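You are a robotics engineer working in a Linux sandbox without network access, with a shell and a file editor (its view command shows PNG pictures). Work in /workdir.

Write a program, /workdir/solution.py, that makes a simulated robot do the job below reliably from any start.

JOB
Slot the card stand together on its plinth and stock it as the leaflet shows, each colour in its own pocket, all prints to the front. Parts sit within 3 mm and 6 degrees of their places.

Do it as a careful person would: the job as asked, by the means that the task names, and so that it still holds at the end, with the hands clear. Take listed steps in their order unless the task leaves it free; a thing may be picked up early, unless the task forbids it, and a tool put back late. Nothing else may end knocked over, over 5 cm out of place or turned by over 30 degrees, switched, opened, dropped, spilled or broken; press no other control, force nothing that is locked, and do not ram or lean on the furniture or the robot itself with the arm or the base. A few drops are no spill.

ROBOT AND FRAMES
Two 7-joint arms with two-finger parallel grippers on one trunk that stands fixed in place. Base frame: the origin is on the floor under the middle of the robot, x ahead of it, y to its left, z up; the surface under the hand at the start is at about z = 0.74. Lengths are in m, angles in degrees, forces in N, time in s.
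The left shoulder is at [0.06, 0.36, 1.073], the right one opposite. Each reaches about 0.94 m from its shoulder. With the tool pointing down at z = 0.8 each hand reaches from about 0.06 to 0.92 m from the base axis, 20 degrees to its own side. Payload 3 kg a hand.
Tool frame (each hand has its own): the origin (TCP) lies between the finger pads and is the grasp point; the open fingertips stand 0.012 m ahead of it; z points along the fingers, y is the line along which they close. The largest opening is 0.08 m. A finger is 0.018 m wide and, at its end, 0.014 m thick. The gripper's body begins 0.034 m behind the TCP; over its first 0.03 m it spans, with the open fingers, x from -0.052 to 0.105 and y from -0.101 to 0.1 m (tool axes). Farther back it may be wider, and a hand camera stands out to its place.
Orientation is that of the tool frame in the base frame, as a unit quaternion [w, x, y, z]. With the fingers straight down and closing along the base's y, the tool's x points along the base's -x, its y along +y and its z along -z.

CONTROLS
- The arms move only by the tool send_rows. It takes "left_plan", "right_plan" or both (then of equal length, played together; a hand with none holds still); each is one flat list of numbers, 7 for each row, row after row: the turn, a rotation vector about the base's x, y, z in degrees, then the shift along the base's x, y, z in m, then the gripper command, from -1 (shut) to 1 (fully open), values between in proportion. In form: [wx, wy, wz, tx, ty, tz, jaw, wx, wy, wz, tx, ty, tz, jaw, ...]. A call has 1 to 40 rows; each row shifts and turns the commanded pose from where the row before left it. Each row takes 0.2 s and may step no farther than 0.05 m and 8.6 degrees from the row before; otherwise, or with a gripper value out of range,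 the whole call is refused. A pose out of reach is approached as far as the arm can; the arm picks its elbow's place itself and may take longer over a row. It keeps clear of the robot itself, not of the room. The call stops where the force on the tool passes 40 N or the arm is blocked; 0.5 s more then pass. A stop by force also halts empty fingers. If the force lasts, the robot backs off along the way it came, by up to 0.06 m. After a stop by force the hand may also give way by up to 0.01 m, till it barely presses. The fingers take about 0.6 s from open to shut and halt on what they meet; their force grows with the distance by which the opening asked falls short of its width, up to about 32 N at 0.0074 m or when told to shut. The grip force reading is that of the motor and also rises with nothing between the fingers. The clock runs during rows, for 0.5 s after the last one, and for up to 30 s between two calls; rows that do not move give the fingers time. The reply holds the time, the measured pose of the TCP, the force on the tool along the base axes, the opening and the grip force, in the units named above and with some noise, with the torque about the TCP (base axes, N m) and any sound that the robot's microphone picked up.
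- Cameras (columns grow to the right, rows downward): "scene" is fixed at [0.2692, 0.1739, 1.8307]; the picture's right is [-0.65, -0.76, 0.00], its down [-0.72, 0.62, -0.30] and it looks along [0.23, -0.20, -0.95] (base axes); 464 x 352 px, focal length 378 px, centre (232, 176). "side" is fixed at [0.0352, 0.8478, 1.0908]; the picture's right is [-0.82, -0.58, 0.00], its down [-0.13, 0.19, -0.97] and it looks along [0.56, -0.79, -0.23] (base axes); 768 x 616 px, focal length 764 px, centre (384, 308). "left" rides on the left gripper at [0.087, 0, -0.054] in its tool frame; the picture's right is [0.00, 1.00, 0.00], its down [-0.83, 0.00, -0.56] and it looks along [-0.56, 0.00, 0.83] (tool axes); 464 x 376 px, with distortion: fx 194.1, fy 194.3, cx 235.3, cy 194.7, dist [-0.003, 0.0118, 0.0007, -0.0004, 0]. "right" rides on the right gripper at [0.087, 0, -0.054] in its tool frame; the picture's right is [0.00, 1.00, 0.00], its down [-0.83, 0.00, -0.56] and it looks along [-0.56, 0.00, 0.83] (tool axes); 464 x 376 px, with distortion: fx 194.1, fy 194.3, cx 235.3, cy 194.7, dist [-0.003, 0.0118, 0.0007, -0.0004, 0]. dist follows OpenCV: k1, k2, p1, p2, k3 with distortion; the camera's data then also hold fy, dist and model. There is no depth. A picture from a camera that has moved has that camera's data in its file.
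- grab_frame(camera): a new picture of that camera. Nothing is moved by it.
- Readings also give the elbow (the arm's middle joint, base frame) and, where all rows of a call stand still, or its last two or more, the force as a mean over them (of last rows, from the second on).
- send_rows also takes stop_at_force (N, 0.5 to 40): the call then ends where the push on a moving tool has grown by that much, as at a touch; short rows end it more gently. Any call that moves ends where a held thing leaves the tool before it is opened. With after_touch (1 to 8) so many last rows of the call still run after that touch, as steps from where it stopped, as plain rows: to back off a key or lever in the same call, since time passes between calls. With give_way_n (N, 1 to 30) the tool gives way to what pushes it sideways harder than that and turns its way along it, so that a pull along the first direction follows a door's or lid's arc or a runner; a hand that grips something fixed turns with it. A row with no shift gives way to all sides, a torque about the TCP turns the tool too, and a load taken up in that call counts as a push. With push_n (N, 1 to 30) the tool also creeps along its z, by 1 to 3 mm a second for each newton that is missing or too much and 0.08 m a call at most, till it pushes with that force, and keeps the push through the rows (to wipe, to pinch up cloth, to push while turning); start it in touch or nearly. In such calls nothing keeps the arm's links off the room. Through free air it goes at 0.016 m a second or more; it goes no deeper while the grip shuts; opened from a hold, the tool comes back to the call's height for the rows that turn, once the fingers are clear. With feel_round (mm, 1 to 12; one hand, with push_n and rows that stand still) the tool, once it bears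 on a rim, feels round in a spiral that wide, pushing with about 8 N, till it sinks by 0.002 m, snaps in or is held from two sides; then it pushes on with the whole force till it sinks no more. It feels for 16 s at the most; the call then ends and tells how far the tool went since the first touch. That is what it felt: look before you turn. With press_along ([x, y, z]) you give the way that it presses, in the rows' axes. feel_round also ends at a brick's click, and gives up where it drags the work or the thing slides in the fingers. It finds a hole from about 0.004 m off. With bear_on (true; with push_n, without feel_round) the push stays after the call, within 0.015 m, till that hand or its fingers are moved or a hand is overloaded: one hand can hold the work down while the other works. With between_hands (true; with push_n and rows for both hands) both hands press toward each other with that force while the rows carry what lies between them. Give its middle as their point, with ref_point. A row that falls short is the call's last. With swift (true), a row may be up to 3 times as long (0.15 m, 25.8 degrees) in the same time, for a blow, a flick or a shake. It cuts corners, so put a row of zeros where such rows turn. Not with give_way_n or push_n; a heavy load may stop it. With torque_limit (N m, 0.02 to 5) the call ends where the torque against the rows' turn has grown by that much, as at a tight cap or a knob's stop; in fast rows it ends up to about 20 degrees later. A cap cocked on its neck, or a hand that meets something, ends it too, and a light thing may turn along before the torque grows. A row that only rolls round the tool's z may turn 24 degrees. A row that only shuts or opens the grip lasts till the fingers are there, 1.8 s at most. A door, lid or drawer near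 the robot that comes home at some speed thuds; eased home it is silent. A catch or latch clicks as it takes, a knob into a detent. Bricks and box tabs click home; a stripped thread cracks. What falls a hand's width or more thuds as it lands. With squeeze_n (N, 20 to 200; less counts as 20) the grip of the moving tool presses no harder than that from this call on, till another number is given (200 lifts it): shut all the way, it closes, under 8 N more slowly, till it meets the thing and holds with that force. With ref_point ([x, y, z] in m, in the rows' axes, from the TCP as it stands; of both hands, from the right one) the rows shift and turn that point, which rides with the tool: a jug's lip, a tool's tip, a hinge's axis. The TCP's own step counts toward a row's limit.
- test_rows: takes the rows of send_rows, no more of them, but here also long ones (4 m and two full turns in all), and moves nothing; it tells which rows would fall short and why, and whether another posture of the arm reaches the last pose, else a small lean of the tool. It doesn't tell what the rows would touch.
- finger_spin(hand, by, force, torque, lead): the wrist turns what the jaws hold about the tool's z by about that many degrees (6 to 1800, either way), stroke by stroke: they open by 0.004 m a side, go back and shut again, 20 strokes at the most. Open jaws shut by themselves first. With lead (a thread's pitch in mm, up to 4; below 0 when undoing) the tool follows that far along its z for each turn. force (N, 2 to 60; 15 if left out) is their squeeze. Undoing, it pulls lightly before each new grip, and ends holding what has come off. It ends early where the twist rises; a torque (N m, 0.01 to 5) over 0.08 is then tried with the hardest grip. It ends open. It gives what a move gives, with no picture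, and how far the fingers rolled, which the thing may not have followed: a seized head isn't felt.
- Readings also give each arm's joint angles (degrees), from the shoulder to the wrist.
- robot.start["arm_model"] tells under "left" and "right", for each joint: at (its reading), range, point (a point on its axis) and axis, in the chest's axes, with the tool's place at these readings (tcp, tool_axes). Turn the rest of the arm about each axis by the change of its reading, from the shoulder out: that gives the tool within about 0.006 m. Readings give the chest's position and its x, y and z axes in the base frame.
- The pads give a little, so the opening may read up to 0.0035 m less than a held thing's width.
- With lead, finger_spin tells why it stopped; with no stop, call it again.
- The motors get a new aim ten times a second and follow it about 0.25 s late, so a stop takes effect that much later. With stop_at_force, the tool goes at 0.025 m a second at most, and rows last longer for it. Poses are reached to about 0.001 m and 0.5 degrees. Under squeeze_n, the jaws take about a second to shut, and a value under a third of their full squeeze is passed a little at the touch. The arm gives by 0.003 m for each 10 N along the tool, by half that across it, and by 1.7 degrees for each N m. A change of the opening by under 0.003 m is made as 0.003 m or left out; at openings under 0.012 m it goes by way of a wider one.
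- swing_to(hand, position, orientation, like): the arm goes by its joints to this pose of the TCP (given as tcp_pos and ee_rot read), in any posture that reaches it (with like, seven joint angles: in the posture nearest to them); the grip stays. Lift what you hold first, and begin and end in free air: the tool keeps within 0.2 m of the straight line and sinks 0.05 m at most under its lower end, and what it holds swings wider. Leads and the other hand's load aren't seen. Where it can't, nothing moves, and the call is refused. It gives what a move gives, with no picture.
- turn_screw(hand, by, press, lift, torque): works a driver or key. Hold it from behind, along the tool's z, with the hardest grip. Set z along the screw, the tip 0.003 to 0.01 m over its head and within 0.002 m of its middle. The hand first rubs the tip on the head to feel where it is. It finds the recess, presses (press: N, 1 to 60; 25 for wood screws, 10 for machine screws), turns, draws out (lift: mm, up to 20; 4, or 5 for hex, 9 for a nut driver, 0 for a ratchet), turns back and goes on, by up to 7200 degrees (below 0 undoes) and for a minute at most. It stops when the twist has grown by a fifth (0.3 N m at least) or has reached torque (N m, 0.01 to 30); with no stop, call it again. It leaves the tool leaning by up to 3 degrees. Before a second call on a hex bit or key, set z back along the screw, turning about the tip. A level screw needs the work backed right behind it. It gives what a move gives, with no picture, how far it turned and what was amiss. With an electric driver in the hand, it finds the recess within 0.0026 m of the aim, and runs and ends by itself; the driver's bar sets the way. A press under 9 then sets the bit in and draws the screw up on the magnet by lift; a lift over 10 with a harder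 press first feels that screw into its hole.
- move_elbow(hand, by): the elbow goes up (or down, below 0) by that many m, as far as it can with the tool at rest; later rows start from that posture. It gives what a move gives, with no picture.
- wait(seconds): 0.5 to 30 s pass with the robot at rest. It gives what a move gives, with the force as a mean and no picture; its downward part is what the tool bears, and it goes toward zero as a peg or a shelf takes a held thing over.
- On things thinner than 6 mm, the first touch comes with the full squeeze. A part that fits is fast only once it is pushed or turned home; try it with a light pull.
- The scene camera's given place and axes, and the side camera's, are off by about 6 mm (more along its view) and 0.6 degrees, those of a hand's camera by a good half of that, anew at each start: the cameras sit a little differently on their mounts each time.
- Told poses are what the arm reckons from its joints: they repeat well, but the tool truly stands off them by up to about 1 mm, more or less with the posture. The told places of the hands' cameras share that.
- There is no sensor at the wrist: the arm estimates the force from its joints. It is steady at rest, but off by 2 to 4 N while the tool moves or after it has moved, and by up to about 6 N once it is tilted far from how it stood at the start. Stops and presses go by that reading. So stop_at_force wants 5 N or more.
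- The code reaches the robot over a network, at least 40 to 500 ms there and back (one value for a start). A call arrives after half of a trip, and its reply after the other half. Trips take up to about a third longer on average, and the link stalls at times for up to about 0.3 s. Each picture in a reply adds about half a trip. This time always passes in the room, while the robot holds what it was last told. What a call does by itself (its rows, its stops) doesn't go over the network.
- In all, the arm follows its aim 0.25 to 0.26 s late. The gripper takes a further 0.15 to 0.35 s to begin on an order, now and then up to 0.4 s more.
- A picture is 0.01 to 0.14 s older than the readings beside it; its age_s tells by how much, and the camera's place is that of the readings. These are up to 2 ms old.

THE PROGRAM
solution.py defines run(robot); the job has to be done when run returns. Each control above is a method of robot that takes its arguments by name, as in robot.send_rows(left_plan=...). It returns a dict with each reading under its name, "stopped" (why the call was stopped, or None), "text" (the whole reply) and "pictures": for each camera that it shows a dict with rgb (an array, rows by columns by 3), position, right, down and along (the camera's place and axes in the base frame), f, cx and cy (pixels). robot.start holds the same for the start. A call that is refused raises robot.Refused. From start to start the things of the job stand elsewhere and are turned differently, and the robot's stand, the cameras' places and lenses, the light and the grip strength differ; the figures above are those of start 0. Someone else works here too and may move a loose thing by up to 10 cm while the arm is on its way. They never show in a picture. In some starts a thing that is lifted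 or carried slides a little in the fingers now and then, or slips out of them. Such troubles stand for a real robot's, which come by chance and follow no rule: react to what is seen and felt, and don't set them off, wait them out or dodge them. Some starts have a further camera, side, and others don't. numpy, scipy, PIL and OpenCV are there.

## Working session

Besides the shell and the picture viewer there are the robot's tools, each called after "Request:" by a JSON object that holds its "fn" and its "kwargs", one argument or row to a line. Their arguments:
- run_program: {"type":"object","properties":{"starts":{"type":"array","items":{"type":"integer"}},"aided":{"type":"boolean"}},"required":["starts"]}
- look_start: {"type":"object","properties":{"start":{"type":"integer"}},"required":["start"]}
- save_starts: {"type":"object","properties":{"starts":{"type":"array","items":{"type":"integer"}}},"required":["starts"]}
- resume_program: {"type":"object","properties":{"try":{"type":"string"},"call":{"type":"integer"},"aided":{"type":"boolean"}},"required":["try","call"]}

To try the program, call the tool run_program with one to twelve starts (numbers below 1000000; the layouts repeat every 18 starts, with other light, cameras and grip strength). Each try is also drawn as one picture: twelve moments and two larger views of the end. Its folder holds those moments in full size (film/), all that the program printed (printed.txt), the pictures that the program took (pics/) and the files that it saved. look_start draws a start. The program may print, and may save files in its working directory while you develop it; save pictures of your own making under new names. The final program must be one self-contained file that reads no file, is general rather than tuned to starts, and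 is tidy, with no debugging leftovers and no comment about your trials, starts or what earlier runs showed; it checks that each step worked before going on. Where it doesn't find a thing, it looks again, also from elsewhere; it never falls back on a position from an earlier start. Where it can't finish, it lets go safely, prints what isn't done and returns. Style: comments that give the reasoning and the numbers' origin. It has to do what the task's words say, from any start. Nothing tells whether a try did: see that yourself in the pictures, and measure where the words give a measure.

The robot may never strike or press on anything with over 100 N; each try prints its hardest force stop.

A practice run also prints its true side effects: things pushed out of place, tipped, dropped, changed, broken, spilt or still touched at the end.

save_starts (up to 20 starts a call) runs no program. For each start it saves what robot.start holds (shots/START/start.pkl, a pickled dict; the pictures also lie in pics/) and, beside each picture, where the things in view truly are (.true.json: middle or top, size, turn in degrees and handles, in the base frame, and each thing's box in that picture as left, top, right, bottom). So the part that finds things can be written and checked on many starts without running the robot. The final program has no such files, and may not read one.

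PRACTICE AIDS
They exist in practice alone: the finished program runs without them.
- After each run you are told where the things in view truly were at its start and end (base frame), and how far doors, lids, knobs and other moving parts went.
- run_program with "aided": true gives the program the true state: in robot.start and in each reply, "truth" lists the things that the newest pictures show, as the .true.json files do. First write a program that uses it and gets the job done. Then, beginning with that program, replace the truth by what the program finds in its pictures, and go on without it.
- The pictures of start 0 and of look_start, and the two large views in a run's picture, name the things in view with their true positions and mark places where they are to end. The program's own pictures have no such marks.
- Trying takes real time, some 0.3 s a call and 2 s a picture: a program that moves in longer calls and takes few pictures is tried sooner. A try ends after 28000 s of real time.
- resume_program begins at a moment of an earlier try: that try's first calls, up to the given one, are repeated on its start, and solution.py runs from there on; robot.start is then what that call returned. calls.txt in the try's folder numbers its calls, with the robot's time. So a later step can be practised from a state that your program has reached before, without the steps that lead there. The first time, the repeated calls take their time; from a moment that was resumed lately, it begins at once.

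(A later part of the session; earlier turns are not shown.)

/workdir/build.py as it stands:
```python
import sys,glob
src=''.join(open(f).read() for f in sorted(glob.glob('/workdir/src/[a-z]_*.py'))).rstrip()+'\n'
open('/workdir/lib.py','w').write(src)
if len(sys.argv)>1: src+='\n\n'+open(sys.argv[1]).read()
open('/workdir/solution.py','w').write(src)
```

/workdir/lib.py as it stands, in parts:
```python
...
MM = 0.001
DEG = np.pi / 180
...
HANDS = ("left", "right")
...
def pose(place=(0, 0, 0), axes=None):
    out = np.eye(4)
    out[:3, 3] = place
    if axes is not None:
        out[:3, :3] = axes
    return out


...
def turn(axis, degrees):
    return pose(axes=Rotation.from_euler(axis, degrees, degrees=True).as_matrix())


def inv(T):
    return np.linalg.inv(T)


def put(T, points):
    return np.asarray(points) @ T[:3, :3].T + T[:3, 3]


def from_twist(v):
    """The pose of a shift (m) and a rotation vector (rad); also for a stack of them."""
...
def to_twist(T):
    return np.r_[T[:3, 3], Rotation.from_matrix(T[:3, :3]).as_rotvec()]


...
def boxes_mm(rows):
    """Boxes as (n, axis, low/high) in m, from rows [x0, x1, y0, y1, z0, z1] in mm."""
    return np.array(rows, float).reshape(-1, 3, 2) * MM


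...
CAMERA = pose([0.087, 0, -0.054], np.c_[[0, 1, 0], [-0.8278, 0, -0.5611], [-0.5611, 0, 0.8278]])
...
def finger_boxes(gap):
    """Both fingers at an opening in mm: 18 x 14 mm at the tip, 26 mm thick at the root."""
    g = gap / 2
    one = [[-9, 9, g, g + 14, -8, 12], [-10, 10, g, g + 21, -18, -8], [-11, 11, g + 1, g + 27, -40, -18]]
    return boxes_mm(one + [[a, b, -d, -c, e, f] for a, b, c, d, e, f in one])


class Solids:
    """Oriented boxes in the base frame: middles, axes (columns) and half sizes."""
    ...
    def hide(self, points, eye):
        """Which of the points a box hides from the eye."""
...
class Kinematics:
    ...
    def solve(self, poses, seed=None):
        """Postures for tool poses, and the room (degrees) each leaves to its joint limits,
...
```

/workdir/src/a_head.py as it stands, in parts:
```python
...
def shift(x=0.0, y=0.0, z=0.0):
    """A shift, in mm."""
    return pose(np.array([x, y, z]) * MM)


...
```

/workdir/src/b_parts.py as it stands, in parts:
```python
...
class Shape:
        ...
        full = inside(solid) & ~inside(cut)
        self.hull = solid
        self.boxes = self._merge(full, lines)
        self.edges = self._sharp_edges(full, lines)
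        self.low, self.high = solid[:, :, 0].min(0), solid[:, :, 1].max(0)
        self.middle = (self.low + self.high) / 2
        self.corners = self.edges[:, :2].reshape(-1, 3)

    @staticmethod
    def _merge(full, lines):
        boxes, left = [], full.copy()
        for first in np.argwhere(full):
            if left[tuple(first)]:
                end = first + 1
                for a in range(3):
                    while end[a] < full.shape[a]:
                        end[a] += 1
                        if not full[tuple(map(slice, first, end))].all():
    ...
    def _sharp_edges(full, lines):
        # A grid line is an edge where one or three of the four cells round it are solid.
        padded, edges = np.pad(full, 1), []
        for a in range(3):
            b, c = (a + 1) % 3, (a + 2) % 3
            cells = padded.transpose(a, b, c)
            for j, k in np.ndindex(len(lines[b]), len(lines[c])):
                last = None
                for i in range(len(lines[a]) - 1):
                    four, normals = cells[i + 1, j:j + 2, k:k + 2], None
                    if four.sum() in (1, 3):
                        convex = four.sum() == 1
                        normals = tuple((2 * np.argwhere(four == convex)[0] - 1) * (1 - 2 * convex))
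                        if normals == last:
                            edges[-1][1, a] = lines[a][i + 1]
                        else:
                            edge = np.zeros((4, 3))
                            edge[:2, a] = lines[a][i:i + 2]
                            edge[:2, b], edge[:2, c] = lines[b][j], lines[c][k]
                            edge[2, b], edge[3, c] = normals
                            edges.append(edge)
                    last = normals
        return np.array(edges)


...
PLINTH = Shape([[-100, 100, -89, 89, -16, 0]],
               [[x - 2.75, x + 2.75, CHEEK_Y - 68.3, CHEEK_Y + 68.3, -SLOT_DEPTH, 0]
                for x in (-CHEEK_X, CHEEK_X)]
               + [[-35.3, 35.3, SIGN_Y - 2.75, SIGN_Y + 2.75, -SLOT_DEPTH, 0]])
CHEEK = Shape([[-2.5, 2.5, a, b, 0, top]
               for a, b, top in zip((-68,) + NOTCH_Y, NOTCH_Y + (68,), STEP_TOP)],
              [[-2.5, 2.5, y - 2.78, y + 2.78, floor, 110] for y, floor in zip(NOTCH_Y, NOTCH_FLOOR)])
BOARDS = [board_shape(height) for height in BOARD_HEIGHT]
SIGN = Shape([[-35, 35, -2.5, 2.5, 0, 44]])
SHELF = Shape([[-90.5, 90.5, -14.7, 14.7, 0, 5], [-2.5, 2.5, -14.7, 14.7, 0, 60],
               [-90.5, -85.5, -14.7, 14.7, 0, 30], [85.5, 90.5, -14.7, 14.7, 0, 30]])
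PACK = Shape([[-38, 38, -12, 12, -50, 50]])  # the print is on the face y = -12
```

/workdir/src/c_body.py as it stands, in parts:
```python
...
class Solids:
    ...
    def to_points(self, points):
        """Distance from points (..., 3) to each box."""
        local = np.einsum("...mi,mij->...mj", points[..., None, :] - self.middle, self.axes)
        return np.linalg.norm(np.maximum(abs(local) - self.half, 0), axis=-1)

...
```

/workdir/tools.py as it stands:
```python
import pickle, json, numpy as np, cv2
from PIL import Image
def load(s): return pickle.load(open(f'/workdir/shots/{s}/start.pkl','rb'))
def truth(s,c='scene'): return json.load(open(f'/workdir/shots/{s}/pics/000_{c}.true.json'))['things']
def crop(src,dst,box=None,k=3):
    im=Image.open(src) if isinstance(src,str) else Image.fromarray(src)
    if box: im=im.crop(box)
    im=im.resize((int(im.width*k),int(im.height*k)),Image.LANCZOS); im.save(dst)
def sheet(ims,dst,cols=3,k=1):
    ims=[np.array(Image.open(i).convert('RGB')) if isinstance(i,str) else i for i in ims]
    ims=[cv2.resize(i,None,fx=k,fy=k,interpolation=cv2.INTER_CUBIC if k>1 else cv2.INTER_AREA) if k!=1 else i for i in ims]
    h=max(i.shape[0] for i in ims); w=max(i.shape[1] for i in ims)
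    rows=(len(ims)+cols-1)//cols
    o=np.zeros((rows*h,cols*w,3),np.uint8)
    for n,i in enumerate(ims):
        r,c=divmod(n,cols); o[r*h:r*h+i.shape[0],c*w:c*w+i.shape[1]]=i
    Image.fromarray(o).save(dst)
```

```bash
cd /workdir && cat > t.py <<'E'
from lib import *
from tools import *
np.set_printoptions(precision=2,suppress=True,linewidth=170)
for s in (0,5,9,14):
    L,T,M=pickle.load(open(f'data/c{s}.pkl','rb'))
    for H in HANDS:
      o=[]
      for h,p,st in L:
        if h!=H: continue
        w,x,y,z=st[h+'_ee_rot']; tool=pose(st[h+'_tcp_pos'],Rotation.from_quat([x,y,z,w]).as_matrix())
        C=pose(p['position'],np.c_[p['right'],p['down'],p['along']]); d=to_twist(C@inv(CAMERA))-0; d=to_twist(inv(tool)@C@inv(CAMERA))
        o.append(np.r_[d[:3]*1000,d[3:]/DEG])
      print(s,H,np.mean(o,0),np.std(o,0))
print({k:v for k,v in p.items() if k!='rgb'})
E
python3 t.py
```

```text
0 left [-0.36  0.42 -0.11  0.03 -0.04 -0.05] [0.14 0.19 0.1  0.05 0.04 0.03]
0 right [-0.44  0.22  0.56  0.03 -0.02 -0.01] [0.2  0.26 0.08 0.04 0.08 0.05]
5 left [-1.56 -0.22  1.04 -0.01 -0.08  0.14] [0.24 0.25 0.25 0.04 0.02 0.03]
5 right [-0.73 -0.02  0.44 -0.02 -0.06  0.11] [0.19 0.18 0.13 0.04 0.09 0.04]
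9 left [-0.63  0.12 -0.02 -0.01 -0.06 -0.03] [0.25 0.22 0.24 0.06 0.07 0.06]
9 right [-0.67  0.05  0.48 -0.08 -0.03 -0.01] [0.25 0.58 0.23 0.09 0.09 0.07]
14 left [-0.56 -0.51 -0.44 -0.   -0.16  0.03] [0.38 0.36 0.16 0.05 0.04 0.08]
14 right [-2.55 -0.41  2.8  -0.03 -0.16  0.03] [0.26 0.31 0.25 0.08 0.05 0.03]
{'position': array([0.54, 0.19, 0.98]), 'right': array([ 0.71,  0.71, -0.  ]), 'down': array([ 0.58, -0.58,  0.57]), 'along': array([ 0.4 , -0.4 , -0.82]), 'f': 194.1, 'cx': 235.3, 'cy': 194.7, 'fy': 194.3, 'dist': array([-0.  ,  0.01,  0.  , -0.  ,  0.  ]), 'model': 'radial', 'age_s': 0.134}
```

```bash
cd /workdir && python3 - <<'E'
import re
p='src/b_parts.py'; s=open(p).read()
old=s[s.index("        # A grid line is an edge"):s.index("                    last = normals")]
new='''        # A grid line is an outer edge where just one of the four cells round it is solid.
        padded, edges = np.pad(full, 1), []
        for a in range(3):
            b, c = (a + 1) % 3, (a + 2) % 3
            cells = padded.transpose(a, b, c)
            for j, k in np.ndindex(len(lines[b]), len(lines[c])):
                last = None
                for i in range(len(lines[a]) - 1):
                    four = cells[i + 1, j:j + 2, k:k + 2]
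                    normals = tuple(1 - 2 * np.argwhere(four)[0]) if four.sum() == 1 else None
                    if normals and normals == last:
                        edges[-1][1, a] = lines[a][i + 1]
                    elif normals:
                        edge = np.zeros((4, 3))
                        edge[:2, a] = lines[a][i:i + 2]
                        edge[:2, b], edge[:2, c] = lines[b][j], lines[c][k]
                        edge[2, b], edge[3, c] = normals
                        edges.append(edge)
'''
open(p,'w').write(s.replace(old,new))
E
cat > src/d_sight.py <<'E'
# ---------------------------------------------------------------- pictures and exact poses

class Link:
    """A pose that rides on a parent (an arm or another link) or stands in the base frame."""

    def __init__(self, local=None, parent=None):
        self.local, self.parent = local, parent

    @property
    def chain(self):
        return (self.parent.chain if self.parent else []) + [self]

    @property
    def T(self):
        return self.parent.T @ self.local if self.parent else self.local

    def attach(self, parent):
        self.local, self.parent = inv(parent.T) @ self.T if parent else self.T, parent


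class Thing(Link):
    def __init__(self, name, shape, colour):
        super().__init__()
        self.name, self.shape, self.colour = name, shape, colour


def solids_of(things):
    return Solids([(thing.shape.boxes, thing.T) for thing in things])


class View:
    """One picture, freed of its distortion. `mount` is the camera's error, which all pictures
    of that camera share, and `robot` holds the boxes of the robot that may hide something."""

    def __init__(self, picture, mount, robot):
        # The told centre counts from the picture's corner, OpenCV from the first pixel's middle.
        self.focal = np.array([picture["f"], picture.get("fy", picture["f"])])
        self.centre = np.array([picture["cx"], picture["cy"]]) - 0.5
        K = np.r_[np.c_[np.diag(self.focal), self.centre], [[0, 0, 1]]]
        rgb = np.asarray(picture["rgb"], np.float32)
        self.size = rgb.shape[1::-1]
        maps = cv2.initUndistortRectifyMap(K, np.array(picture.get("dist", [0.0] * 5), float), None, K,
                                           self.size, cv2.CV_32FC1)
        self.rgb = cv2.remap(rgb, *maps, cv2.INTER_CUBIC, borderMode=cv2.BORDER_REPLICATE)
        axes = Rotation.from_matrix(np.c_[picture["right"], picture["down"], picture["along"]])
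        # The chain from the base frame to the camera; `stand` can take up an error of the arm.
        self.mount = mount
        self.stand = Link(np.eye(4), mount)
        self.base = Link(inv(pose(picture["position"], axes.as_matrix())), self.stand)
        self.robot = robot

    @property
    def eye(self):
        return inv(self.base.T)[:3, 3]

    def pixels(self, points):
        """Where points in the camera's frame are seen."""
        return points[..., :2] / np.maximum(points[..., 2:], 0.01) * self.focal + self.centre

    def project(self, points):
        return self.pixels(put(self.base.T, points))

    def edge_samples(self, thing, solids, reach):
        """Points on the thing's edges that are in sight, 4 pixels apart, and the edges' normals."""
        edges, T, eye = thing.shape.edges, thing.T, self.eye
        ends = self.project(put(T, edges[:, :2]))
        run = ends[:, 1] - ends[:, 0]
        length = np.linalg.norm(run, axis=1)
        facing = (np.einsum("nfi,ni->nf", edges[:, 2:], put(inv(T), eye) - edges[:, 0]) > 0).sum(1)
        counts = np.clip(length / 4 - 0.3, 0, 80).astype(int) * (facing > 0)
        edge = np.repeat(np.arange(len(edges)), counts)
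        share = np.concatenate([(np.arange(n) + 0.65) / (n + 0.3) for n in counts])
        points = edges[edge, 0] + (edges[edge, 1] - edges[edge, 0]) * share[:, None]
        outside = put(T, points + edges[edge, 2:].sum(1) * 0.3 * MM)
        at = self.project(outside)
        keep = (at > 8).all(1) & (at < np.array(self.size) - 9).all(1) & (put(self.base.T, outside)[:, 2] > 0.03)
        keep[keep] = ~solids.hide(outside[keep], eye) & ~self.robot.hide(outside[keep], eye)
        points, at, edge = points[keep], at[keep], edge[keep]
        along = run[edge] / length[edge, None]
        normals = along[:, ::-1] * [-1, 1]
        # A faint crease close beside the outline would be taken for that outline.
        offsets = at[facing[edge] == 1] - at[:, None]
        beside = ((abs(np.einsum("nmi,ni->nm", offsets, normals)) < max(3, reach + 1))
                  & (abs(np.einsum("nmi,ni->nm", offsets, along)) < 2.5)).any(1)
        keep = (facing[edge] == 1) | ~beside
        return points[keep], normals[keep]

    def find_edges(self, at, normals, reach):
        """The sharpest change of colour within reach across each pixel place, and a weight."""
        steps = np.arange(-reach - 1, reach + 1.01, 0.25)
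        grid = (at[:, None, None] + normals[:, None, None] * steps[:, None]
                + (normals[:, ::-1] * [1, -1])[:, None, None] * np.linspace(-2, 2, 5)[:, None, None])
        grid = grid.reshape(len(at), -1, 2).astype(np.float32)
        profile = cv2.remap(self.rgb, grid, None, cv2.INTER_CUBIC).reshape(len(at), 5, -1, 3).mean(1)
        slope, steps = np.linalg.norm(profile[:, 6:] - profile[:, :-6], axis=2), steps[4:-4]
        before, here, after = slope[:, :-2], slope[:, 1:-1], slope[:, 2:]
        merit = here * (here >= before) * (here > after) * np.exp(-0.5 * (steps / (0.7 * reach)) ** 2)
        best = np.arange(len(at)), merit.argmax(1)
        bend = before[best] - 2 * here[best] + after[best] - 1e-9
        offset = steps[best[1]] + 0.125 * np.clip((before[best] - after[best]) / bend, -1, 1)
        # Grain gives slopes of up to about 6 grey levels; from 30 on an edge is certain.
        return at + normals * offset[:, None], np.clip((here[best] - 6) / 24, 0, 1) * (merit[best] > 0)


def spread(mm, degrees):
    """How far a pose may be off: one number or three for the shifts, and so for the turns."""
    return np.r_[np.broadcast_to(mm, 3) * MM, np.broadcast_to(degrees, 3) * DEG] + 1e-7


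def fit(views, shown, free, scene, reaches=(4, 3, 2, 1.5, 1.5)):
    """Moves the links in `free` (each with its spread) until the edges of the things `shown` lie
    on edges in the views; `scene` lists all that can hide them. Returns for each shown thing the
    share of its edge samples that found an edge, and their number."""
    column = {link: 6 * i for i, link in enumerate(free)}
    guess = [inv(link.local) for link in free]
    stiffness = np.concatenate(list(free.values())) ** -2
    for reach in reaches:
        solids, marks = solids_of(scene), []
        for view in views:
            for thing in shown:
                points, normals = view.edge_samples(thing, solids, reach)
                if len(points):
                    found, weights = view.find_edges(view.project(put(thing.T, points)), normals, reach)
                    marks.append((view, thing, points, normals, found, weights))
        for _ in range(3):
            H = np.diag(stiffness)
            pull = stiffness * np.concatenate([to_twist(G @ link.local) for G, link in zip(guess, free)])
            tally = {thing: np.zeros(2) for thing in shown}
            for view, thing, points, normals, found, weights in marks:
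                chain, stages = view.base.chain + thing.chain, []
                for link in chain[::-1]:
                    stages.insert(0, points)
                    points = put(link.local, points)
                miss = ((view.pixels(points) - found) * normals).sum(1)
                scaled = normals * view.focal / points[:, 2:]
                lever = np.c_[scaled, -(scaled * points[:, :2]).sum(1) / points[:, 2]]
                J = np.zeros((len(points), len(pull)))
                for link, stage in zip(chain, stages):
                    lever = lever @ link.local[:3, :3]
                    if link in column:
                        J[:, column[link]:column[link] + 6] = np.c_[lever, np.cross(stage, lever)]
                # Neighbouring samples share their errors, so each counts as good to 0.7 pixels.
                trust = weights / (1 + (miss / (0.3 * reach)) ** 2) / 0.7 ** 2
                H += J.T @ (J * trust[:, None])
                pull += J.T @ (trust * miss)
                tally[thing] += ((weights > 0.1) & (abs(miss) < 1)).sum(), len(miss)
            for link, move in zip(free, np.linalg.solve(H, -pull).reshape(-1, 6)):
                link.local = link.local @ from_twist(move)
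    return {thing: (good / max(count, 1), count) for thing, (good, count) in tally.items()}


E
python3 build.py
cat > off.py <<'E'
from lib import *
from tools import *
np.set_printoptions(precision=2,suppress=True,linewidth=170)
def tool_of(st,h):
    w,x,y,z=st[h+'_ee_rot']; return pose(st[h+'_tcp_pos'],Rotation.from_quat([x,y,z,w]).as_matrix())
HAND_MASK=boxes_mm([[-44,30,-101,101,-60,-32]])
def views(s):
    L,T,M=pickle.load(open(f'/workdir/data/c{s}.pkl','rb')); mounts={h:Link(np.eye(4)) for h in HANDS}; V=[]
    for h,p,st in L:
        g=finger_boxes(80)+np.array([-2,2])*MM
        v=View(p,mounts[h],Solids([(np.r_[g,HAND_MASK],tool_of(st,h))])); v.hand=h; V.append(v)
    return V,mounts,T
def true_things(T):
    out=[];pk=iter(['pink','yellow','blue','red','green']); b=iter(range(4))
    for t in T:
        n=t['name']; P=pose(t['centre'])@turn('z',t['yaw'])
        if 'plinth' in n: th=Thing('plinth',PLINTH,'wood')
        elif 'sign' in n: th=Thing('sign',SIGN,'dark')
        elif 'board' in n: i=next(b); th=Thing(f'board{i}',BOARDS[i],'teal' if i in(0,3) else 'white')
        elif 'cheek' in n: th=Thing('cheek',CHEEK,'wood'); P=P@turn('z',-90)
        elif 'shelf' in n: th=Thing('shelf',SHELF,'wood')
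        else: c=next(pk); th=Thing(c,PACK,c)
        th.local=P@pose(-th.shape.middle); th.tilt=t['tilt']; out.append(th)
    return out
def draw(v,things,k=2,scene=None):
    im=cv2.resize(np.clip(v.rgb,0,255).astype(np.uint8),None,fx=k,fy=k,interpolation=cv2.INTER_CUBIC); S=solids_of(scene or things)
    for t in things:
        P,n=v.edge_samples(t,S,1.5)
        for u in v.project(put(t.T,P)):
            x,y=np.round((u+.5)*k-.5).astype(int); im[y,x]=(255,0,255); im[y,x+1]=(255,0,255)
            if k>2: im[y+1,x:x+2]=(255,0,255)
    return im
E
cat > t.py <<'E'
from off import *
import time
for s in range(18):
    V,m,T=views(s); th=true_things(T); P=th[0]; P0=P.local.copy(); t0=time.time()
    o=[]
    for h,vs in(('right',V[3:9]),('left',V[11:16])):
        P.local=P0.copy()
        fr={P:spread((10,10,.3),(.1,.1,3)),m[h]:spread(4,.5)}
        q=fit(vs,[P],fr,th,(8,6,4,3))
        fr={P:spread((10,10,.3),(.1,.1,3)),m[h]:spread(4,.5)}; fr.update({v.stand:spread(.3,.05) for v in vs})
        q=fit(vs,[P],fr,th,(2,1.5,1.5))
        d=to_twist(inv(P0)@P.local); c=to_twist(m[h].local)
        o+=[d[:3]*1e3,round(d[5]/DEG,2),c[:3]*1e3,c[3:]/DEG,round(q[P][0],2)]
    print(s,*o,round(time.time()-t0,1))
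    pickle.dump({h:m[h].local for h in m},open(f'data/m{s}.pkl','wb'))
E
python3 t.py
```

```text
0 [ 0.11 -0.4  -0.39] 0.26 [ 3.07 -2.87  0.79] [-0.14 -0.09  0.19] 0.99 [-1.11 -0.13  0.51] 0.23 [ 2.25 -1.94 -3.61] [-0.06 -0.23  0.2 ] 0.99 0.5
1 [ 0.06  0.34 -1.52] -0.27 [-1.51  0.2  -5.6 ] [ 0.07 -0.02  0.06] 0.99 [-0.02  0.54  0.1 ] -0.49 [0.14 2.06 0.93] [-0.02 -0.16 -0.17] 0.98 0.5
2 [ 0.16 -0.73 -0.29] -0.24 [-1.8  -0.17 -2.97] [ 0.21  0.22 -0.14] 1.0 [0.56 0.19 0.11] -0.53 [ 2.9  -1.59  2.39] [-0.1   0.33 -0.41] 1.0 0.5
3 [ 1.05 -0.78  0.45] 0.6 [ 2.87 -1.4  -1.77] [-0.15  0.15  0.02] 0.96 [ 0.88 -0.74  0.27] 0.21 [ 1.17 -0.26 -1.3 ] [ 0.   -0.22 -0.15] 0.97 0.5
4 [ 1.74  0.45 -0.36] 0.01 [1.33 1.55 3.53] [-0.38 -0.15 -0.17] 1.0 [ 0.67 -0.28  0.38] 0.0 [-0.35  0.86  0.51] [0.09 0.08 0.01] 1.0 0.5
5 [-0.26  0.    0.36] 0.63 [-1.27  3.11 -1.  ] [-0.18  0.08  0.13] 0.99 [0.05 0.51 0.14] 0.23 [-2.87  1.42  9.72] [ 0.24 -0.27 -0.07] 1.0 0.5
6 [ 0.44 -0.69 -0.22] 0.39 [-0.31  1.71 -3.15] [-0.34  0.59 -0.06] 1.0 [-0.66 -0.22  0.55] 0.57 [ 2.64 -0.5   4.65] [0.29 0.14 0.33] 0.99 0.5
7 [0.39 0.33 0.54] -0.39 [-0.27  3.31  8.45] [ 0.02 -0.09 -0.01] 1.0 [ 1.04 -0.08 -0.08] -0.58 [ 3.44  0.12 -3.17] [-0.01  0.06  0.16] 1.0 0.5
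8 [ 0.66  0.86 -0.49] 0.22 [ 1.26  1.39 -1.79] [ 0.03 -0.02  0.18] 1.0 [0.3  0.64 0.28] 0.25 [ 2.63 -1.32  3.62] [-0.35  0.34 -0.27] 0.99 0.5
9 [-0.75 -0.51 -0.53] -0.11 [ 1.41 -0.8  -2.41] [ 0.24 -0.21 -0.06] 0.99 [-0.36  0.1   0.03] -0.2 [-0.19  4.29  1.67] [-0.02  0.12  0.09] 1.0 0.5
10 [ 0.24 -0.13 -0.17] 0.25 [0.91 3.26 4.28] [-0.13 -0.   -0.07] 0.99 [-0.27  0.54  0.86] 0.3 [ 5.76 -0.12 -3.53] [-0.53 -0.49  0.11] 0.99 0.5
11 [-0.55 -0.7   0.65] 0.36 [ 0.39 -1.63  0.7 ] [ 0.15 -0.02  0.33] 0.98 [-0.67 -0.46 -1.01] 0.14 [3.52 3.1  2.6 ] [ 0.09  0.22 -0.34] 1.0 0.5
12 [ 0.87  0.17 -0.25] -0.04 [  3.16  -0.18 -10.81] [ 0.08 -0.09  0.  ] 0.87 [-0.26  0.94  0.23] -0.03 [ 1.71  0.59 -0.54] [-0.32  0.22 -0.17] 0.91 0.5
13 [-0.73 -1.33 -0.49] 0.44 [-0.18 -0.35  3.05] [-0.16 -0.15  0.16] 0.99 [-0.39 -0.92  0.26] 0.24 [1.52 0.87 2.68] [-0.02  0.22  0.23] 1.0 0.5
14 [ 0.34  0.13 -0.7 ] 0.29 [ 2.62  0.03 10.41] [-0.13  0.02  0.01] 1.0 [ 0.54 -0.02  0.29] -0.15 [ 2.09 -1.6  -1.52] [ 0.04  0.13 -0.35] 0.98 0.5
15 [ 0.65 -0.38 -0.61] 0.13 [-2.29 -0.94  1.35] [-0.01 -0.18 -0.03] 1.0 [ 0.64 -0.42  1.08] 0.14 [ 1.66 -2.77  2.72] [0.21 0.08 0.51] 1.0 0.5
16 [-0.42  0.47 -0.26] -0.3 [-2.09 -5.67 -1.58] [0.02 0.36 0.14] 1.0 [-0.27  0.65 -0.46] -0.46 [-1.8   0.65  2.84] [-0.14  0.62  0.12] 1.0 0.5
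17 [ 0.45  0.38 -0.57] 0.2 [-0.91 -0.47  5.4 ] [-0.11  0.12  0.3 ] 1.0 [-0.67  0.48  0.19] 0.13 [ 0.62 -5.36  0.13] [-0.11  0.03  0.11] 1.0 0.5
```

```bash
cd /workdir && python3 - <<'E'
p='src/b_parts.py'; s=open(p).read()
s=s.replace('''    @staticmethod
    def _merge(''','''    def skin(self, pitch):
        """Points about `pitch` mm apart all over the surface, and their normals times their areas."""
        points, normals = [], []
        for box in self.boxes:
            size = box[:, 1] - box[:, 0]
            counts = np.ceil(size / (pitch * MM)).astype(int)
            for a, side in np.ndindex(3, 2):
                ticks = [box[i, 0] + (np.arange(n) + 0.5) * size[i] / n for i, n in enumerate(counts)]
                ticks[a] = box[a, side]
                face = np.stack(np.meshgrid(*ticks), -1).reshape(-1, 3)
                points.append(face)
                normals.append(np.tile(np.eye(3)[a] * (2 * side - 1) * size.prod() / size[a] / len(face),
                                       (len(face), 1)))
        points, normals = np.concatenate(points), np.concatenate(normals)
        bare = Solids([(self.boxes, np.eye(4))]).to_points(points + np.sign(normals) * 0.2 * MM).min(1) > 0
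        return points[bare], normals[bare]

    @staticmethod
    def _merge(''')
open(p,'w').write(s)
E
python3 build.py
cat >> off.py <<'E'
def calibrated(s):
    V,m,T=views(s); c=pickle.load(open(f'/workdir/data/m{s}.pkl','rb'))
    for h in m: m[h].local=c[h]
    return V,m,T
def at(v,P,img=None):
    u=v.project(P).astype(np.float32); ok=(u>3).all(1)&(u<np.array(v.size)-4).all(1)
    return cv2.remap(v.rgb if img is None else img,u[None],None,cv2.INTER_LINEAR)[0],ok
E
cat > t.py <<'E'
from off import *
for s in (0,2,3,5,7,10,12,16):
    V,m,T=calibrated(s); print('start',s)
    a=[];b=[]
    for v in V[:7]+V[9:13]:
        F=np.concatenate([v.rgb[295:312,108:126].reshape(-1,3),v.rgb[295:312,338:356].reshape(-1,3)]); f=np.median(F,0)
        x=v.rgb[:340:3,::3].reshape(-1,3); L=np.log(np.maximum(x,1)); c=np.c_[L[:,0]-L[:,1],L[:,2]-L[:,1]]
        ok=(x.max(1)<250)&(x[:,1]>90); c0=np.log(f[[0,2]]/f[1]); cc=c0
        for r in (.15,.1,.06,.04,.04): k=ok&(np.linalg.norm(c-cc,axis=1)<r); cc=c[k].mean(0)
        a.append('%3d/%3d %3d'%(*(c0*100),f[1])); b.append('%3d/%3d %3d'%(*(cc*100),np.percentile(x[k,1],75)))
    print(*a,sep=' |');print(*b,sep=' |')
E
python3 t.py
```

```text
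start 0
  0/ -3 162 |  1/ -3 182 |  0/ -2 175 |  1/ -3 172 |  0/ -3 186 |  1/ -3 189 |  1/ -3 227 | -1/  0 176 | -1/  0 198 | -1/  0 171 |  0/  0 168
  1/ -3 219 |  2/ -4 238 |  1/ -4 221 |  2/ -4 227 |  1/ -4 237 |  2/ -4 238 |  2/ -4 234 |  0/ -2 213 |  0/ -3 205 |  0/ -2 204 |  0/ -2 211
start 2
 10/-12 164 | 11/-13 183 | 11/-13 198 | 12/-14 173 | 10/-14 203 | 11/-11 188 | 10/-11 220 | -2/  0 168 | -2/  1 191 | -2/  0 179 | -2/  0 185
 11/-12 217 | 13/-15 199 | 12/-15 217 | 12/-15 211 | 11/-13 211 | 11/-14 215 | 14/-17 206 | -1/ -1 213 |  0/ -2 208 | -1/ -1 212 | -1/ -1 219
start 3
  8/ -4 192 |  9/ -6 177 |  8/ -5 194 |  9/ -7 171 |  8/ -4 186 |  8/ -5 200 |  7/ -4 223 |  3/  0 200 |  2/  1 226 |  2/  0 208 |  2/  0 198
 10/ -8 220 | 11/ -9 205 | 11/ -9 220 | 10/ -8 218 |  9/ -7 209 | 10/ -8 211 | 11/-10 206 |  4/ -3 220 |  5/ -4 226 |  5/ -3 229 |  5/ -3 213
start 5
 -2/  0 177 |  0/  0 193 | -1/  0 168 |  0/ -1 185 | -2/  0 194 | -1/  0 185 | -2/  0 192 |  2/ -3 191 |  2/ -1 226 |  2/ -3 206 |  3/ -6 180
  0/ -3 195 |  1/ -4 198 |  0/ -3 185 |  0/ -3 226 |  0/ -2 213 |  0/ -2 210 |  1/ -5 186 |  4/ -6 225 |  5/ -7 233 |  5/ -7 228 |  4/ -6 220
start 7
  3/  0 195 |  3/ -1 180 |  3/ -1 195 |  4/ -2 168 |  4/  0 208 |  3/ -1 200 |  3/  0 225 |  2/  0 178 |  1/  0 214 |  2/ -1 179 |  1/ -1 218
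  7/ -5 212 |  8/ -7 181 |  7/ -6 221 |  6/ -5 209 |  7/ -5 230 |  6/ -5 230 |  7/ -6 218 |  3/ -5 207 |  4/ -5 210 |  4/ -5 210 |  4/ -5 216
start 10
 -3/  0 194 | -3/  0 214 | -3/  0 205 | -3/ -1 197 | -4/ -1 182 | -4/ -1 189 | -3/  0 222 | -1/  2 193 |  0/  3 221 | -1/  2 221 | -1/  2 208
 -2/ -3 210 | -1/ -4 211 | -1/ -3 205 | -1/ -4 226 | -2/ -3 207 | -1/ -4 209 | -1/ -4 215 |  0/  0 225 |  1/  0 215 |  1/  0 229 |  0/  0 237
start 12
  5/ -7  82 |  3/ -5  95 |  4/ -5 109 |  5/ -8  82 |  5/ -8  86 |  6/ -9  77 |  4/ -7 104 |  3/ -5 155 |  2/ -4 186 |  3/ -5 167 |  4/ -6 167
  1/ -3 235 |  1/ -4 235 |  2/ -5 240 |  1/ -4 234 |  1/ -4 237 |  1/ -4 238 |  2/ -5 224 |  4/ -7 208 |  5/ -8 201 |  4/ -7 219 |  4/ -7 211
start 16
 -1/  1 197 |  0/  1 191 |  0/  0 213 |  0/  0 169 | -1/  1 206 | -1/  2 201 |  0/  1 200 | -4/  3 186 | -3/  2 207 | -3/  3 208 | -3/  2 211
  0/  0 231 |  0/  0 234 |  0/  0 235 |  0/ -1 229 |  0/  0 239 |  0/ -1 226 |  0/  0 216 | -1/  0 206 | -1/ -1 207 | -1/  0 228 | -1/  0 234
```

```bash
cd /workdir && cat > t.py <<'E'
from off import *
def white(v):
    x=v.rgb[::3,::3].reshape(-1,3); x=x[(x.max(1)<250)&(x.min(1)>90)]; c=np.log(x[:,::2]/x[:,1:2]); cc=np.array([.04,-.05])
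    for r in (.2,.15,.1,.06,.04,.04): k=np.linalg.norm(c-cc,axis=1)<r; cc=c[k].mean(0)
    return np.exp([cc[0],0,cc[1]])
D={}
for s in range(18):
    V,m,T=calibrated(s); th=true_things(T); up=[t for t in th if t.tilt==0]
    fr={t:spread((1,1,.5),(.3,.3,1)) for t in up}; fit(V,up,fr,up,(2,1.5))
    S=solids_of(up); W={h:np.median([white(v) for v in V if v.hand==h],0) for h in HANDS}
    for v in V:
        img=v.rgb/W[v.hand].astype(np.float32)
        def add(n,P):
            if not len(P): return
            c,ok=at(v,P,img); ok&=~S.hide(P,v.eye)&~v.robot.hide(P,v.eye); D.setdefault(n,[]).append(np.c_[c[ok],np.full(ok.sum(),s)])
        for t in up:
            P,N=t.shape.skin(12); n=N/np.linalg.norm(N,axis=1)[:,None]; e=put(inv(t.T),v.eye)-P; e/=np.linalg.norm(e,axis=1)[:,None]
            k=(e*n).sum(1)>.35
            if t.shape is PACK: k&=n[:,1]>-.5
            else: k&=np.array([np.linalg.norm(a) for a in N])>.7*np.median(np.linalg.norm(N,axis=1))
            add(t.colour if t.name!='plinth' else 'plinth',put(t.T,P[k]+n[k]*3e-4))
        r=np.random.rand(60,3)
        add('mat',put(th[0].T,np.c_[(r[:,0]-.5)*.15,-.095-r[:,1]*.03,r[:,2]*0-.016]))
        add('tray',put(th[9].T,np.c_[(r[:,0]-.5)*.1,.018+r[:,1]*.02,r[:,2]*0+.0003]))
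        add('table',np.c_[.3+r[:,0]*.15,-.45-r[:,1]*.08,r[:,2]*0+.74])
        add('floor',np.c_[.3+r[:,0]*.6,-.8-r[:,1]*.4,r[:,2]*0])
D={k:np.concatenate(v) for k,v in D.items()}; pickle.dump(D,open('data/col.pkl','wb'))
im=np.full((1000,1440,3),255,np.uint8)
C=dict(pink=(255,100,200),red=(255,0,0),yellow=(220,200,0),green=(0,200,0),blue=(0,0,255),teal=(0,200,200),white=(180,180,180),dark=(0,0,0),wood=(255,150,0),plinth=(255,200,130),mat=(0,90,40),tray=(110,70,40),table=(120,120,200),floor=(130,0,60))
for it in range(3):
  for k,x in D.items():
    x=x[np.random.choice(len(x),1200)]; h=cv2.cvtColor((x[None,:,:3]/255).astype(np.float32),cv2.COLOR_RGB2HSV)[0]; H=(h[:,0]+60)%360
    for a,b,c in zip(H,h[:,1],h[:,2]):
        cv2.circle(im,(int(a*4),int(499-b*499)),1,C[k],-1)
        if b>.15: cv2.circle(im,(int(a*4),int(999-min(c,1.1)*450)),1,C[k],-1)
for a in range(0,360,20): im[::4,a*4]=0; cv2.putText(im,str((a-60)%360),(a*4+2,12),0,.45,(0,0,0))
for b in range(11): im[int(499-b*49.9),::4]=0; im[999-b*45,::4]=0
Image.fromarray(im).save('v/a.png')
for k,x in D.items():
    h=cv2.cvtColor((x[None,:,:3]/255).astype(np.float32),cv2.COLOR_RGB2HSV)[0]; h[:,0]=(h[:,0]+60)%360-60
    print(k,len(x),*np.percentile(h,[5,25,50,75,95],axis=0).T)
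E
python3 t.py
```

```text
plinth 74794 [36.55 38.43 39.67 41.42 44.91] [0.18 0.23 0.26 0.3  0.43] [0.44 0.73 0.79 0.84 0.91]
teal 9198 [ 96.84 146.29 157.37 163.22 169.11] [0.12 0.16 0.18 0.19 0.22] [0.22 0.33 0.42 0.51 0.63]
white 8058 [30.61 36.14 39.98 45.48 87.25] [0.03 0.06 0.1  0.15 0.21] [0.27 0.43 0.56 0.68 0.82]
wood 19664 [33.04 35.61 37.34 38.63 41.06] [0.22 0.31 0.37 0.43 0.5 ] [0.4  0.56 0.64 0.73 0.85]
pink 1547 [-38.75 -32.16 -27.11 -13.49   2.5 ] [0.15 0.21 0.25 0.37 0.44] [0.38 0.61 0.76 0.85 0.93]
yellow 5530 [45.1  48.69 50.27 52.5  55.51] [0.43 0.53 0.63 0.67 0.71] [0.36 0.58 0.7  0.79 0.92]
blue 2081 [215.67 217.69 219.51 223.31 269.61] [0.31 0.5  0.55 0.61 0.68] [0.2  0.44 0.64 0.77 0.88]
red 3699 [0.67 1.5  2.15 2.99 8.43] [0.42 0.55 0.64 0.69 0.74] [0.39 0.55 0.64 0.74 0.85]
green 4432 [106.21 111.72 113.86 116.15 119.7 ] [0.31 0.36 0.45 0.49 0.53] [0.28 0.41 0.52 0.65 0.74]
mat 12395 [143.16 147.48 149.71 152.   156.3 ] [0.22 0.29 0.32 0.35 0.38] [0.35 0.41 0.46 0.52 0.59]
tray 6997 [-11.17  12.67  21.58  24.17  28.39] [0.03 0.08 0.25 0.42 0.48] [0.38 0.47 0.57 0.68 0.81]
table 2968 [ 11.17 194.68 214.82 222.68 250.52] [0.01 0.01 0.03 0.06 0.4 ] [0.48 0.81 0.88 0.96 1.04]
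floor 10453 [  3.78  17.32  22.65 160.16 271.72] [0.01 0.09 0.25 0.41 0.6 ] [0.23 0.38 0.52 0.7  0.92]
dark 87 [  9.28  21.85  46.85 173.94 245.03] [0.01 0.06 0.1  0.21 0.4 ] [0.07 0.08 0.09 0.25 0.41]
```

View /workdir/v/a.png

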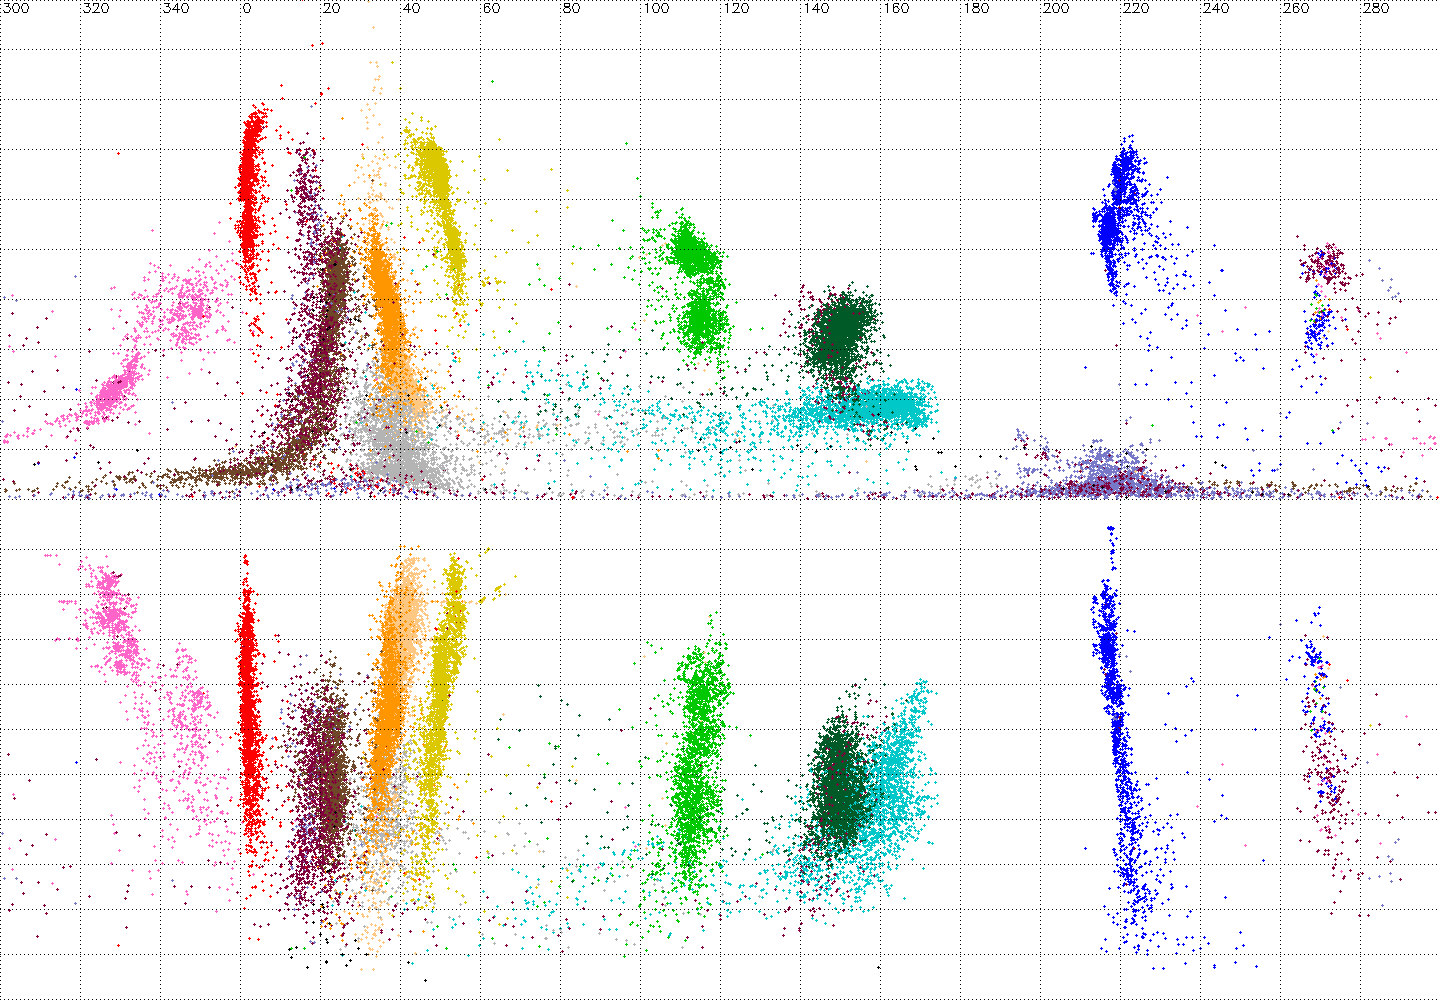

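```bash
cd /workdir && cat > t.py <<'E'
from off import *
V,m,T=calibrated(0)
ims=[]
for i in (3,11,2,10):
    im=cv2.resize(np.clip(V[i].rgb,0,255).astype(np.uint8)[130:],None,fx=2,fy=2,interpolation=cv2.INTER_CUBIC)
    ims.append(im)
sheet(ims,'v/a.png',2)
E
python3 t.py
```

```text
(no output)
```

View /workdir/v/a.png

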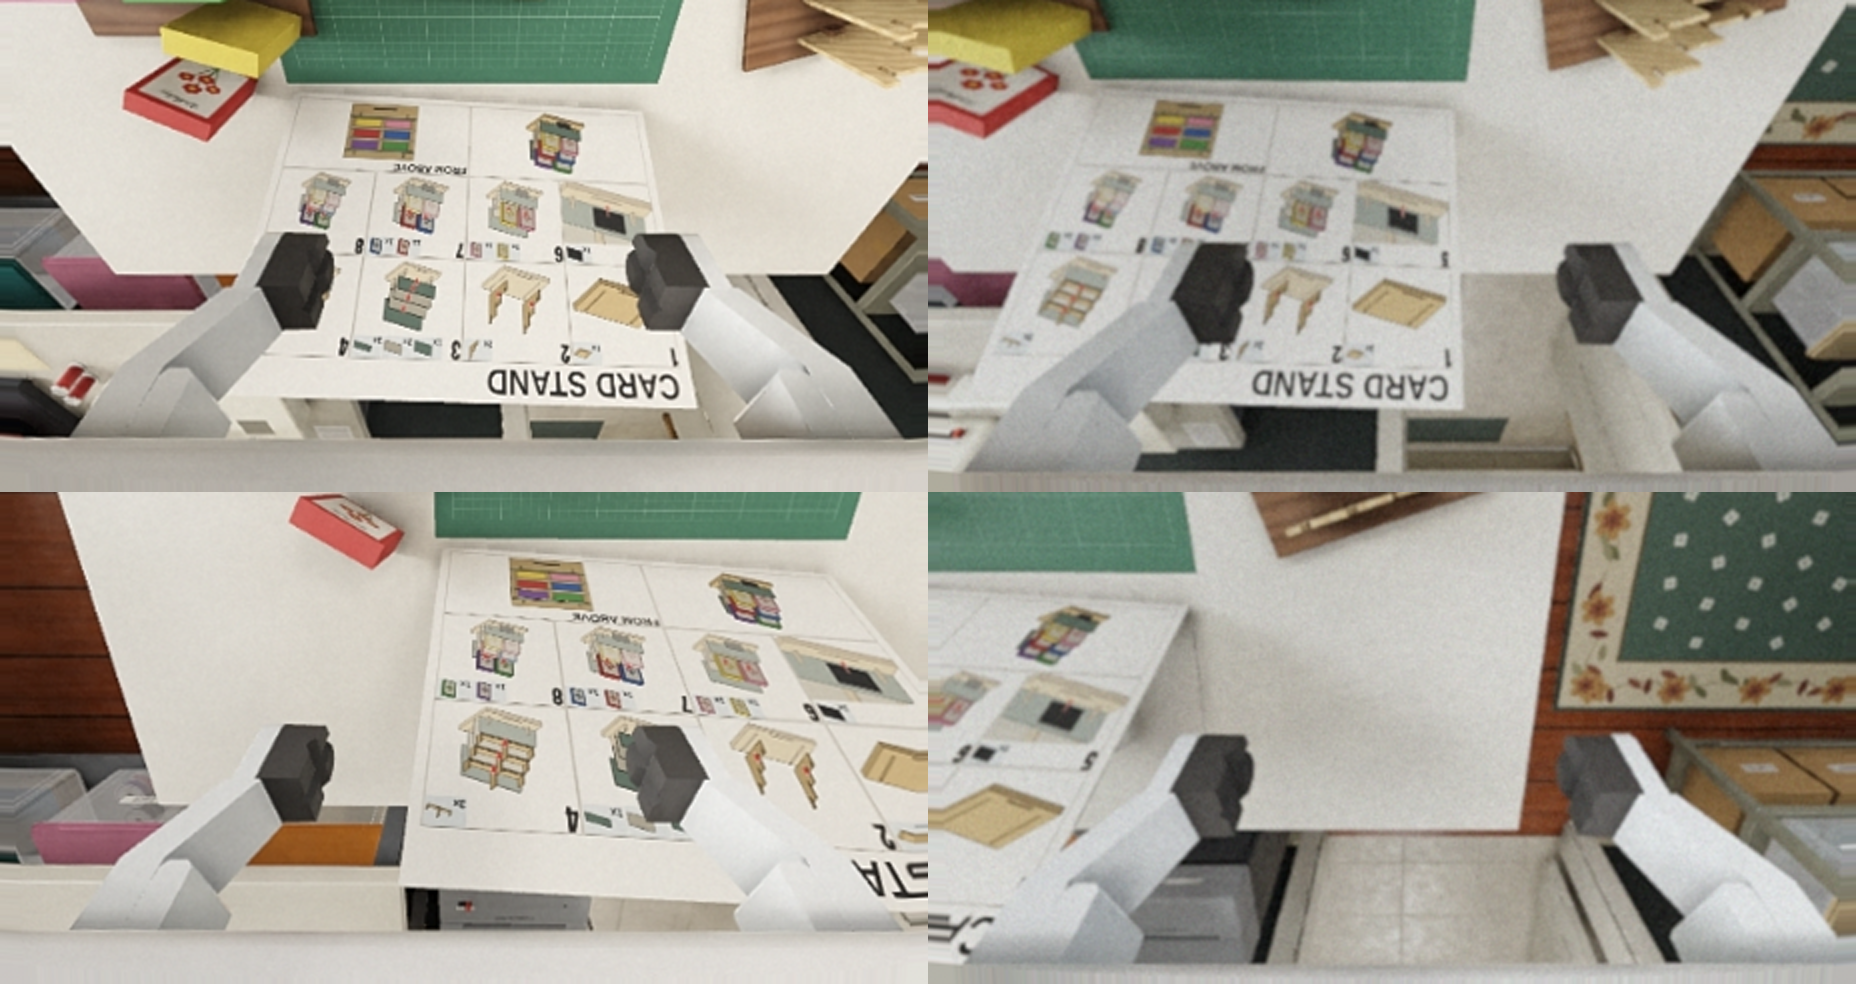

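```bash
cd /workdir && cat > t.py <<'E'
from off import *
V,m,T=calibrated(0)
np.set_printoptions(precision=4)
def tri(obs):
    A=np.zeros((3,3));b=np.zeros(3)
    for i,x,y in obs:
        v=V[i]; u=np.array([(x%928)/2-.25,(y%492)/2+130-.25]); d=inv(v.base.T)[:3,:3]@np.r_[(u-v.centre)/v.focal,1]; d/=np.linalg.norm(d)
        M=np.eye(3)-np.outer(d,d); A+=M; b+=M@v.eye
    return np.linalg.solve(A,b)
BL=tri([(3,644,111),(11,1454,109),(2,831,574),(10,1190,606)]); BR=tri([(3,295,92),(11,1100,90),(2,442,547)])
TL=tri([(3,697,408),(11,1462,409)]); TR=tri([(3,226,398),(2,401,886)])
print(BL,BR,TL,TR,np.linalg.norm(BL-BR),np.linalg.norm(TL-BL))
x=(BR-BL)/np.linalg.norm(BR-BL); z=TL-BL; z-=x*(z@x); z/=np.linalg.norm(z); print(np.degrees(np.arccos(z[2])),np.degrees(np.arctan2(x[1],x[0])))
L=pose((BL+BR)/2,np.c_[x,np.cross(z,x),z])
def ortho(v,T,xr,zr,k):
    x,z=np.meshgrid(np.arange(xr[0],xr[1],1/k),np.arange(zr[1],zr[0],-1/k))
    return np.clip(cv2.remap(v.rgb,v.project(put(T,np.stack([x,0*x,z],-1)/1000)).astype(np.float32),None,cv2.INTER_CUBIC),0,255).astype(np.uint8)
from core0 import grid
ims=[grid(ortho(V[i],L,(40,230),(-10,110),4),(40,230),(-10,110),4) for i in (2,5)]
sheet(ims,'v/a.png',2)
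# labels
ims=[]
for s in (0,5,12):
  V,m,T=calibrated(s); th=true_things(T)
  for t in th:
    if t.shape is PACK and t.tilt==0:
        S=solids_of(th); P=put(t.T,np.array([[x,-12.5,z] for x in(-25,25) for z in(-30,0,35)])*MM)
        def q(v):
            e=put(inv(t.T),v.eye); u=v.project(P); return -e[1]/np.linalg.norm(e)**3*(~S.hide(P,v.eye)&(u>0).all(1)&(u<[464,300]).all(1)).mean()
        ims.append(ortho(max(V,key=q),t.T@shift(y=-12),(-45,45),(-55,55),1.6))
sheet(ims,'v/b.png',10); sheet(['v/a.png','v/b.png'],'v/a.png',1)
E
python3 t.py
```

```text
[0.7496 0.1897 0.745 ] [ 0.7252 -0.2315  0.7429] [0.8988 0.1783 1.0044] [ 0.8867 -0.2391  0.9983] 0.42199468571928533 0.2994840523014875
29.98600921666276 -93.31592730347286
```

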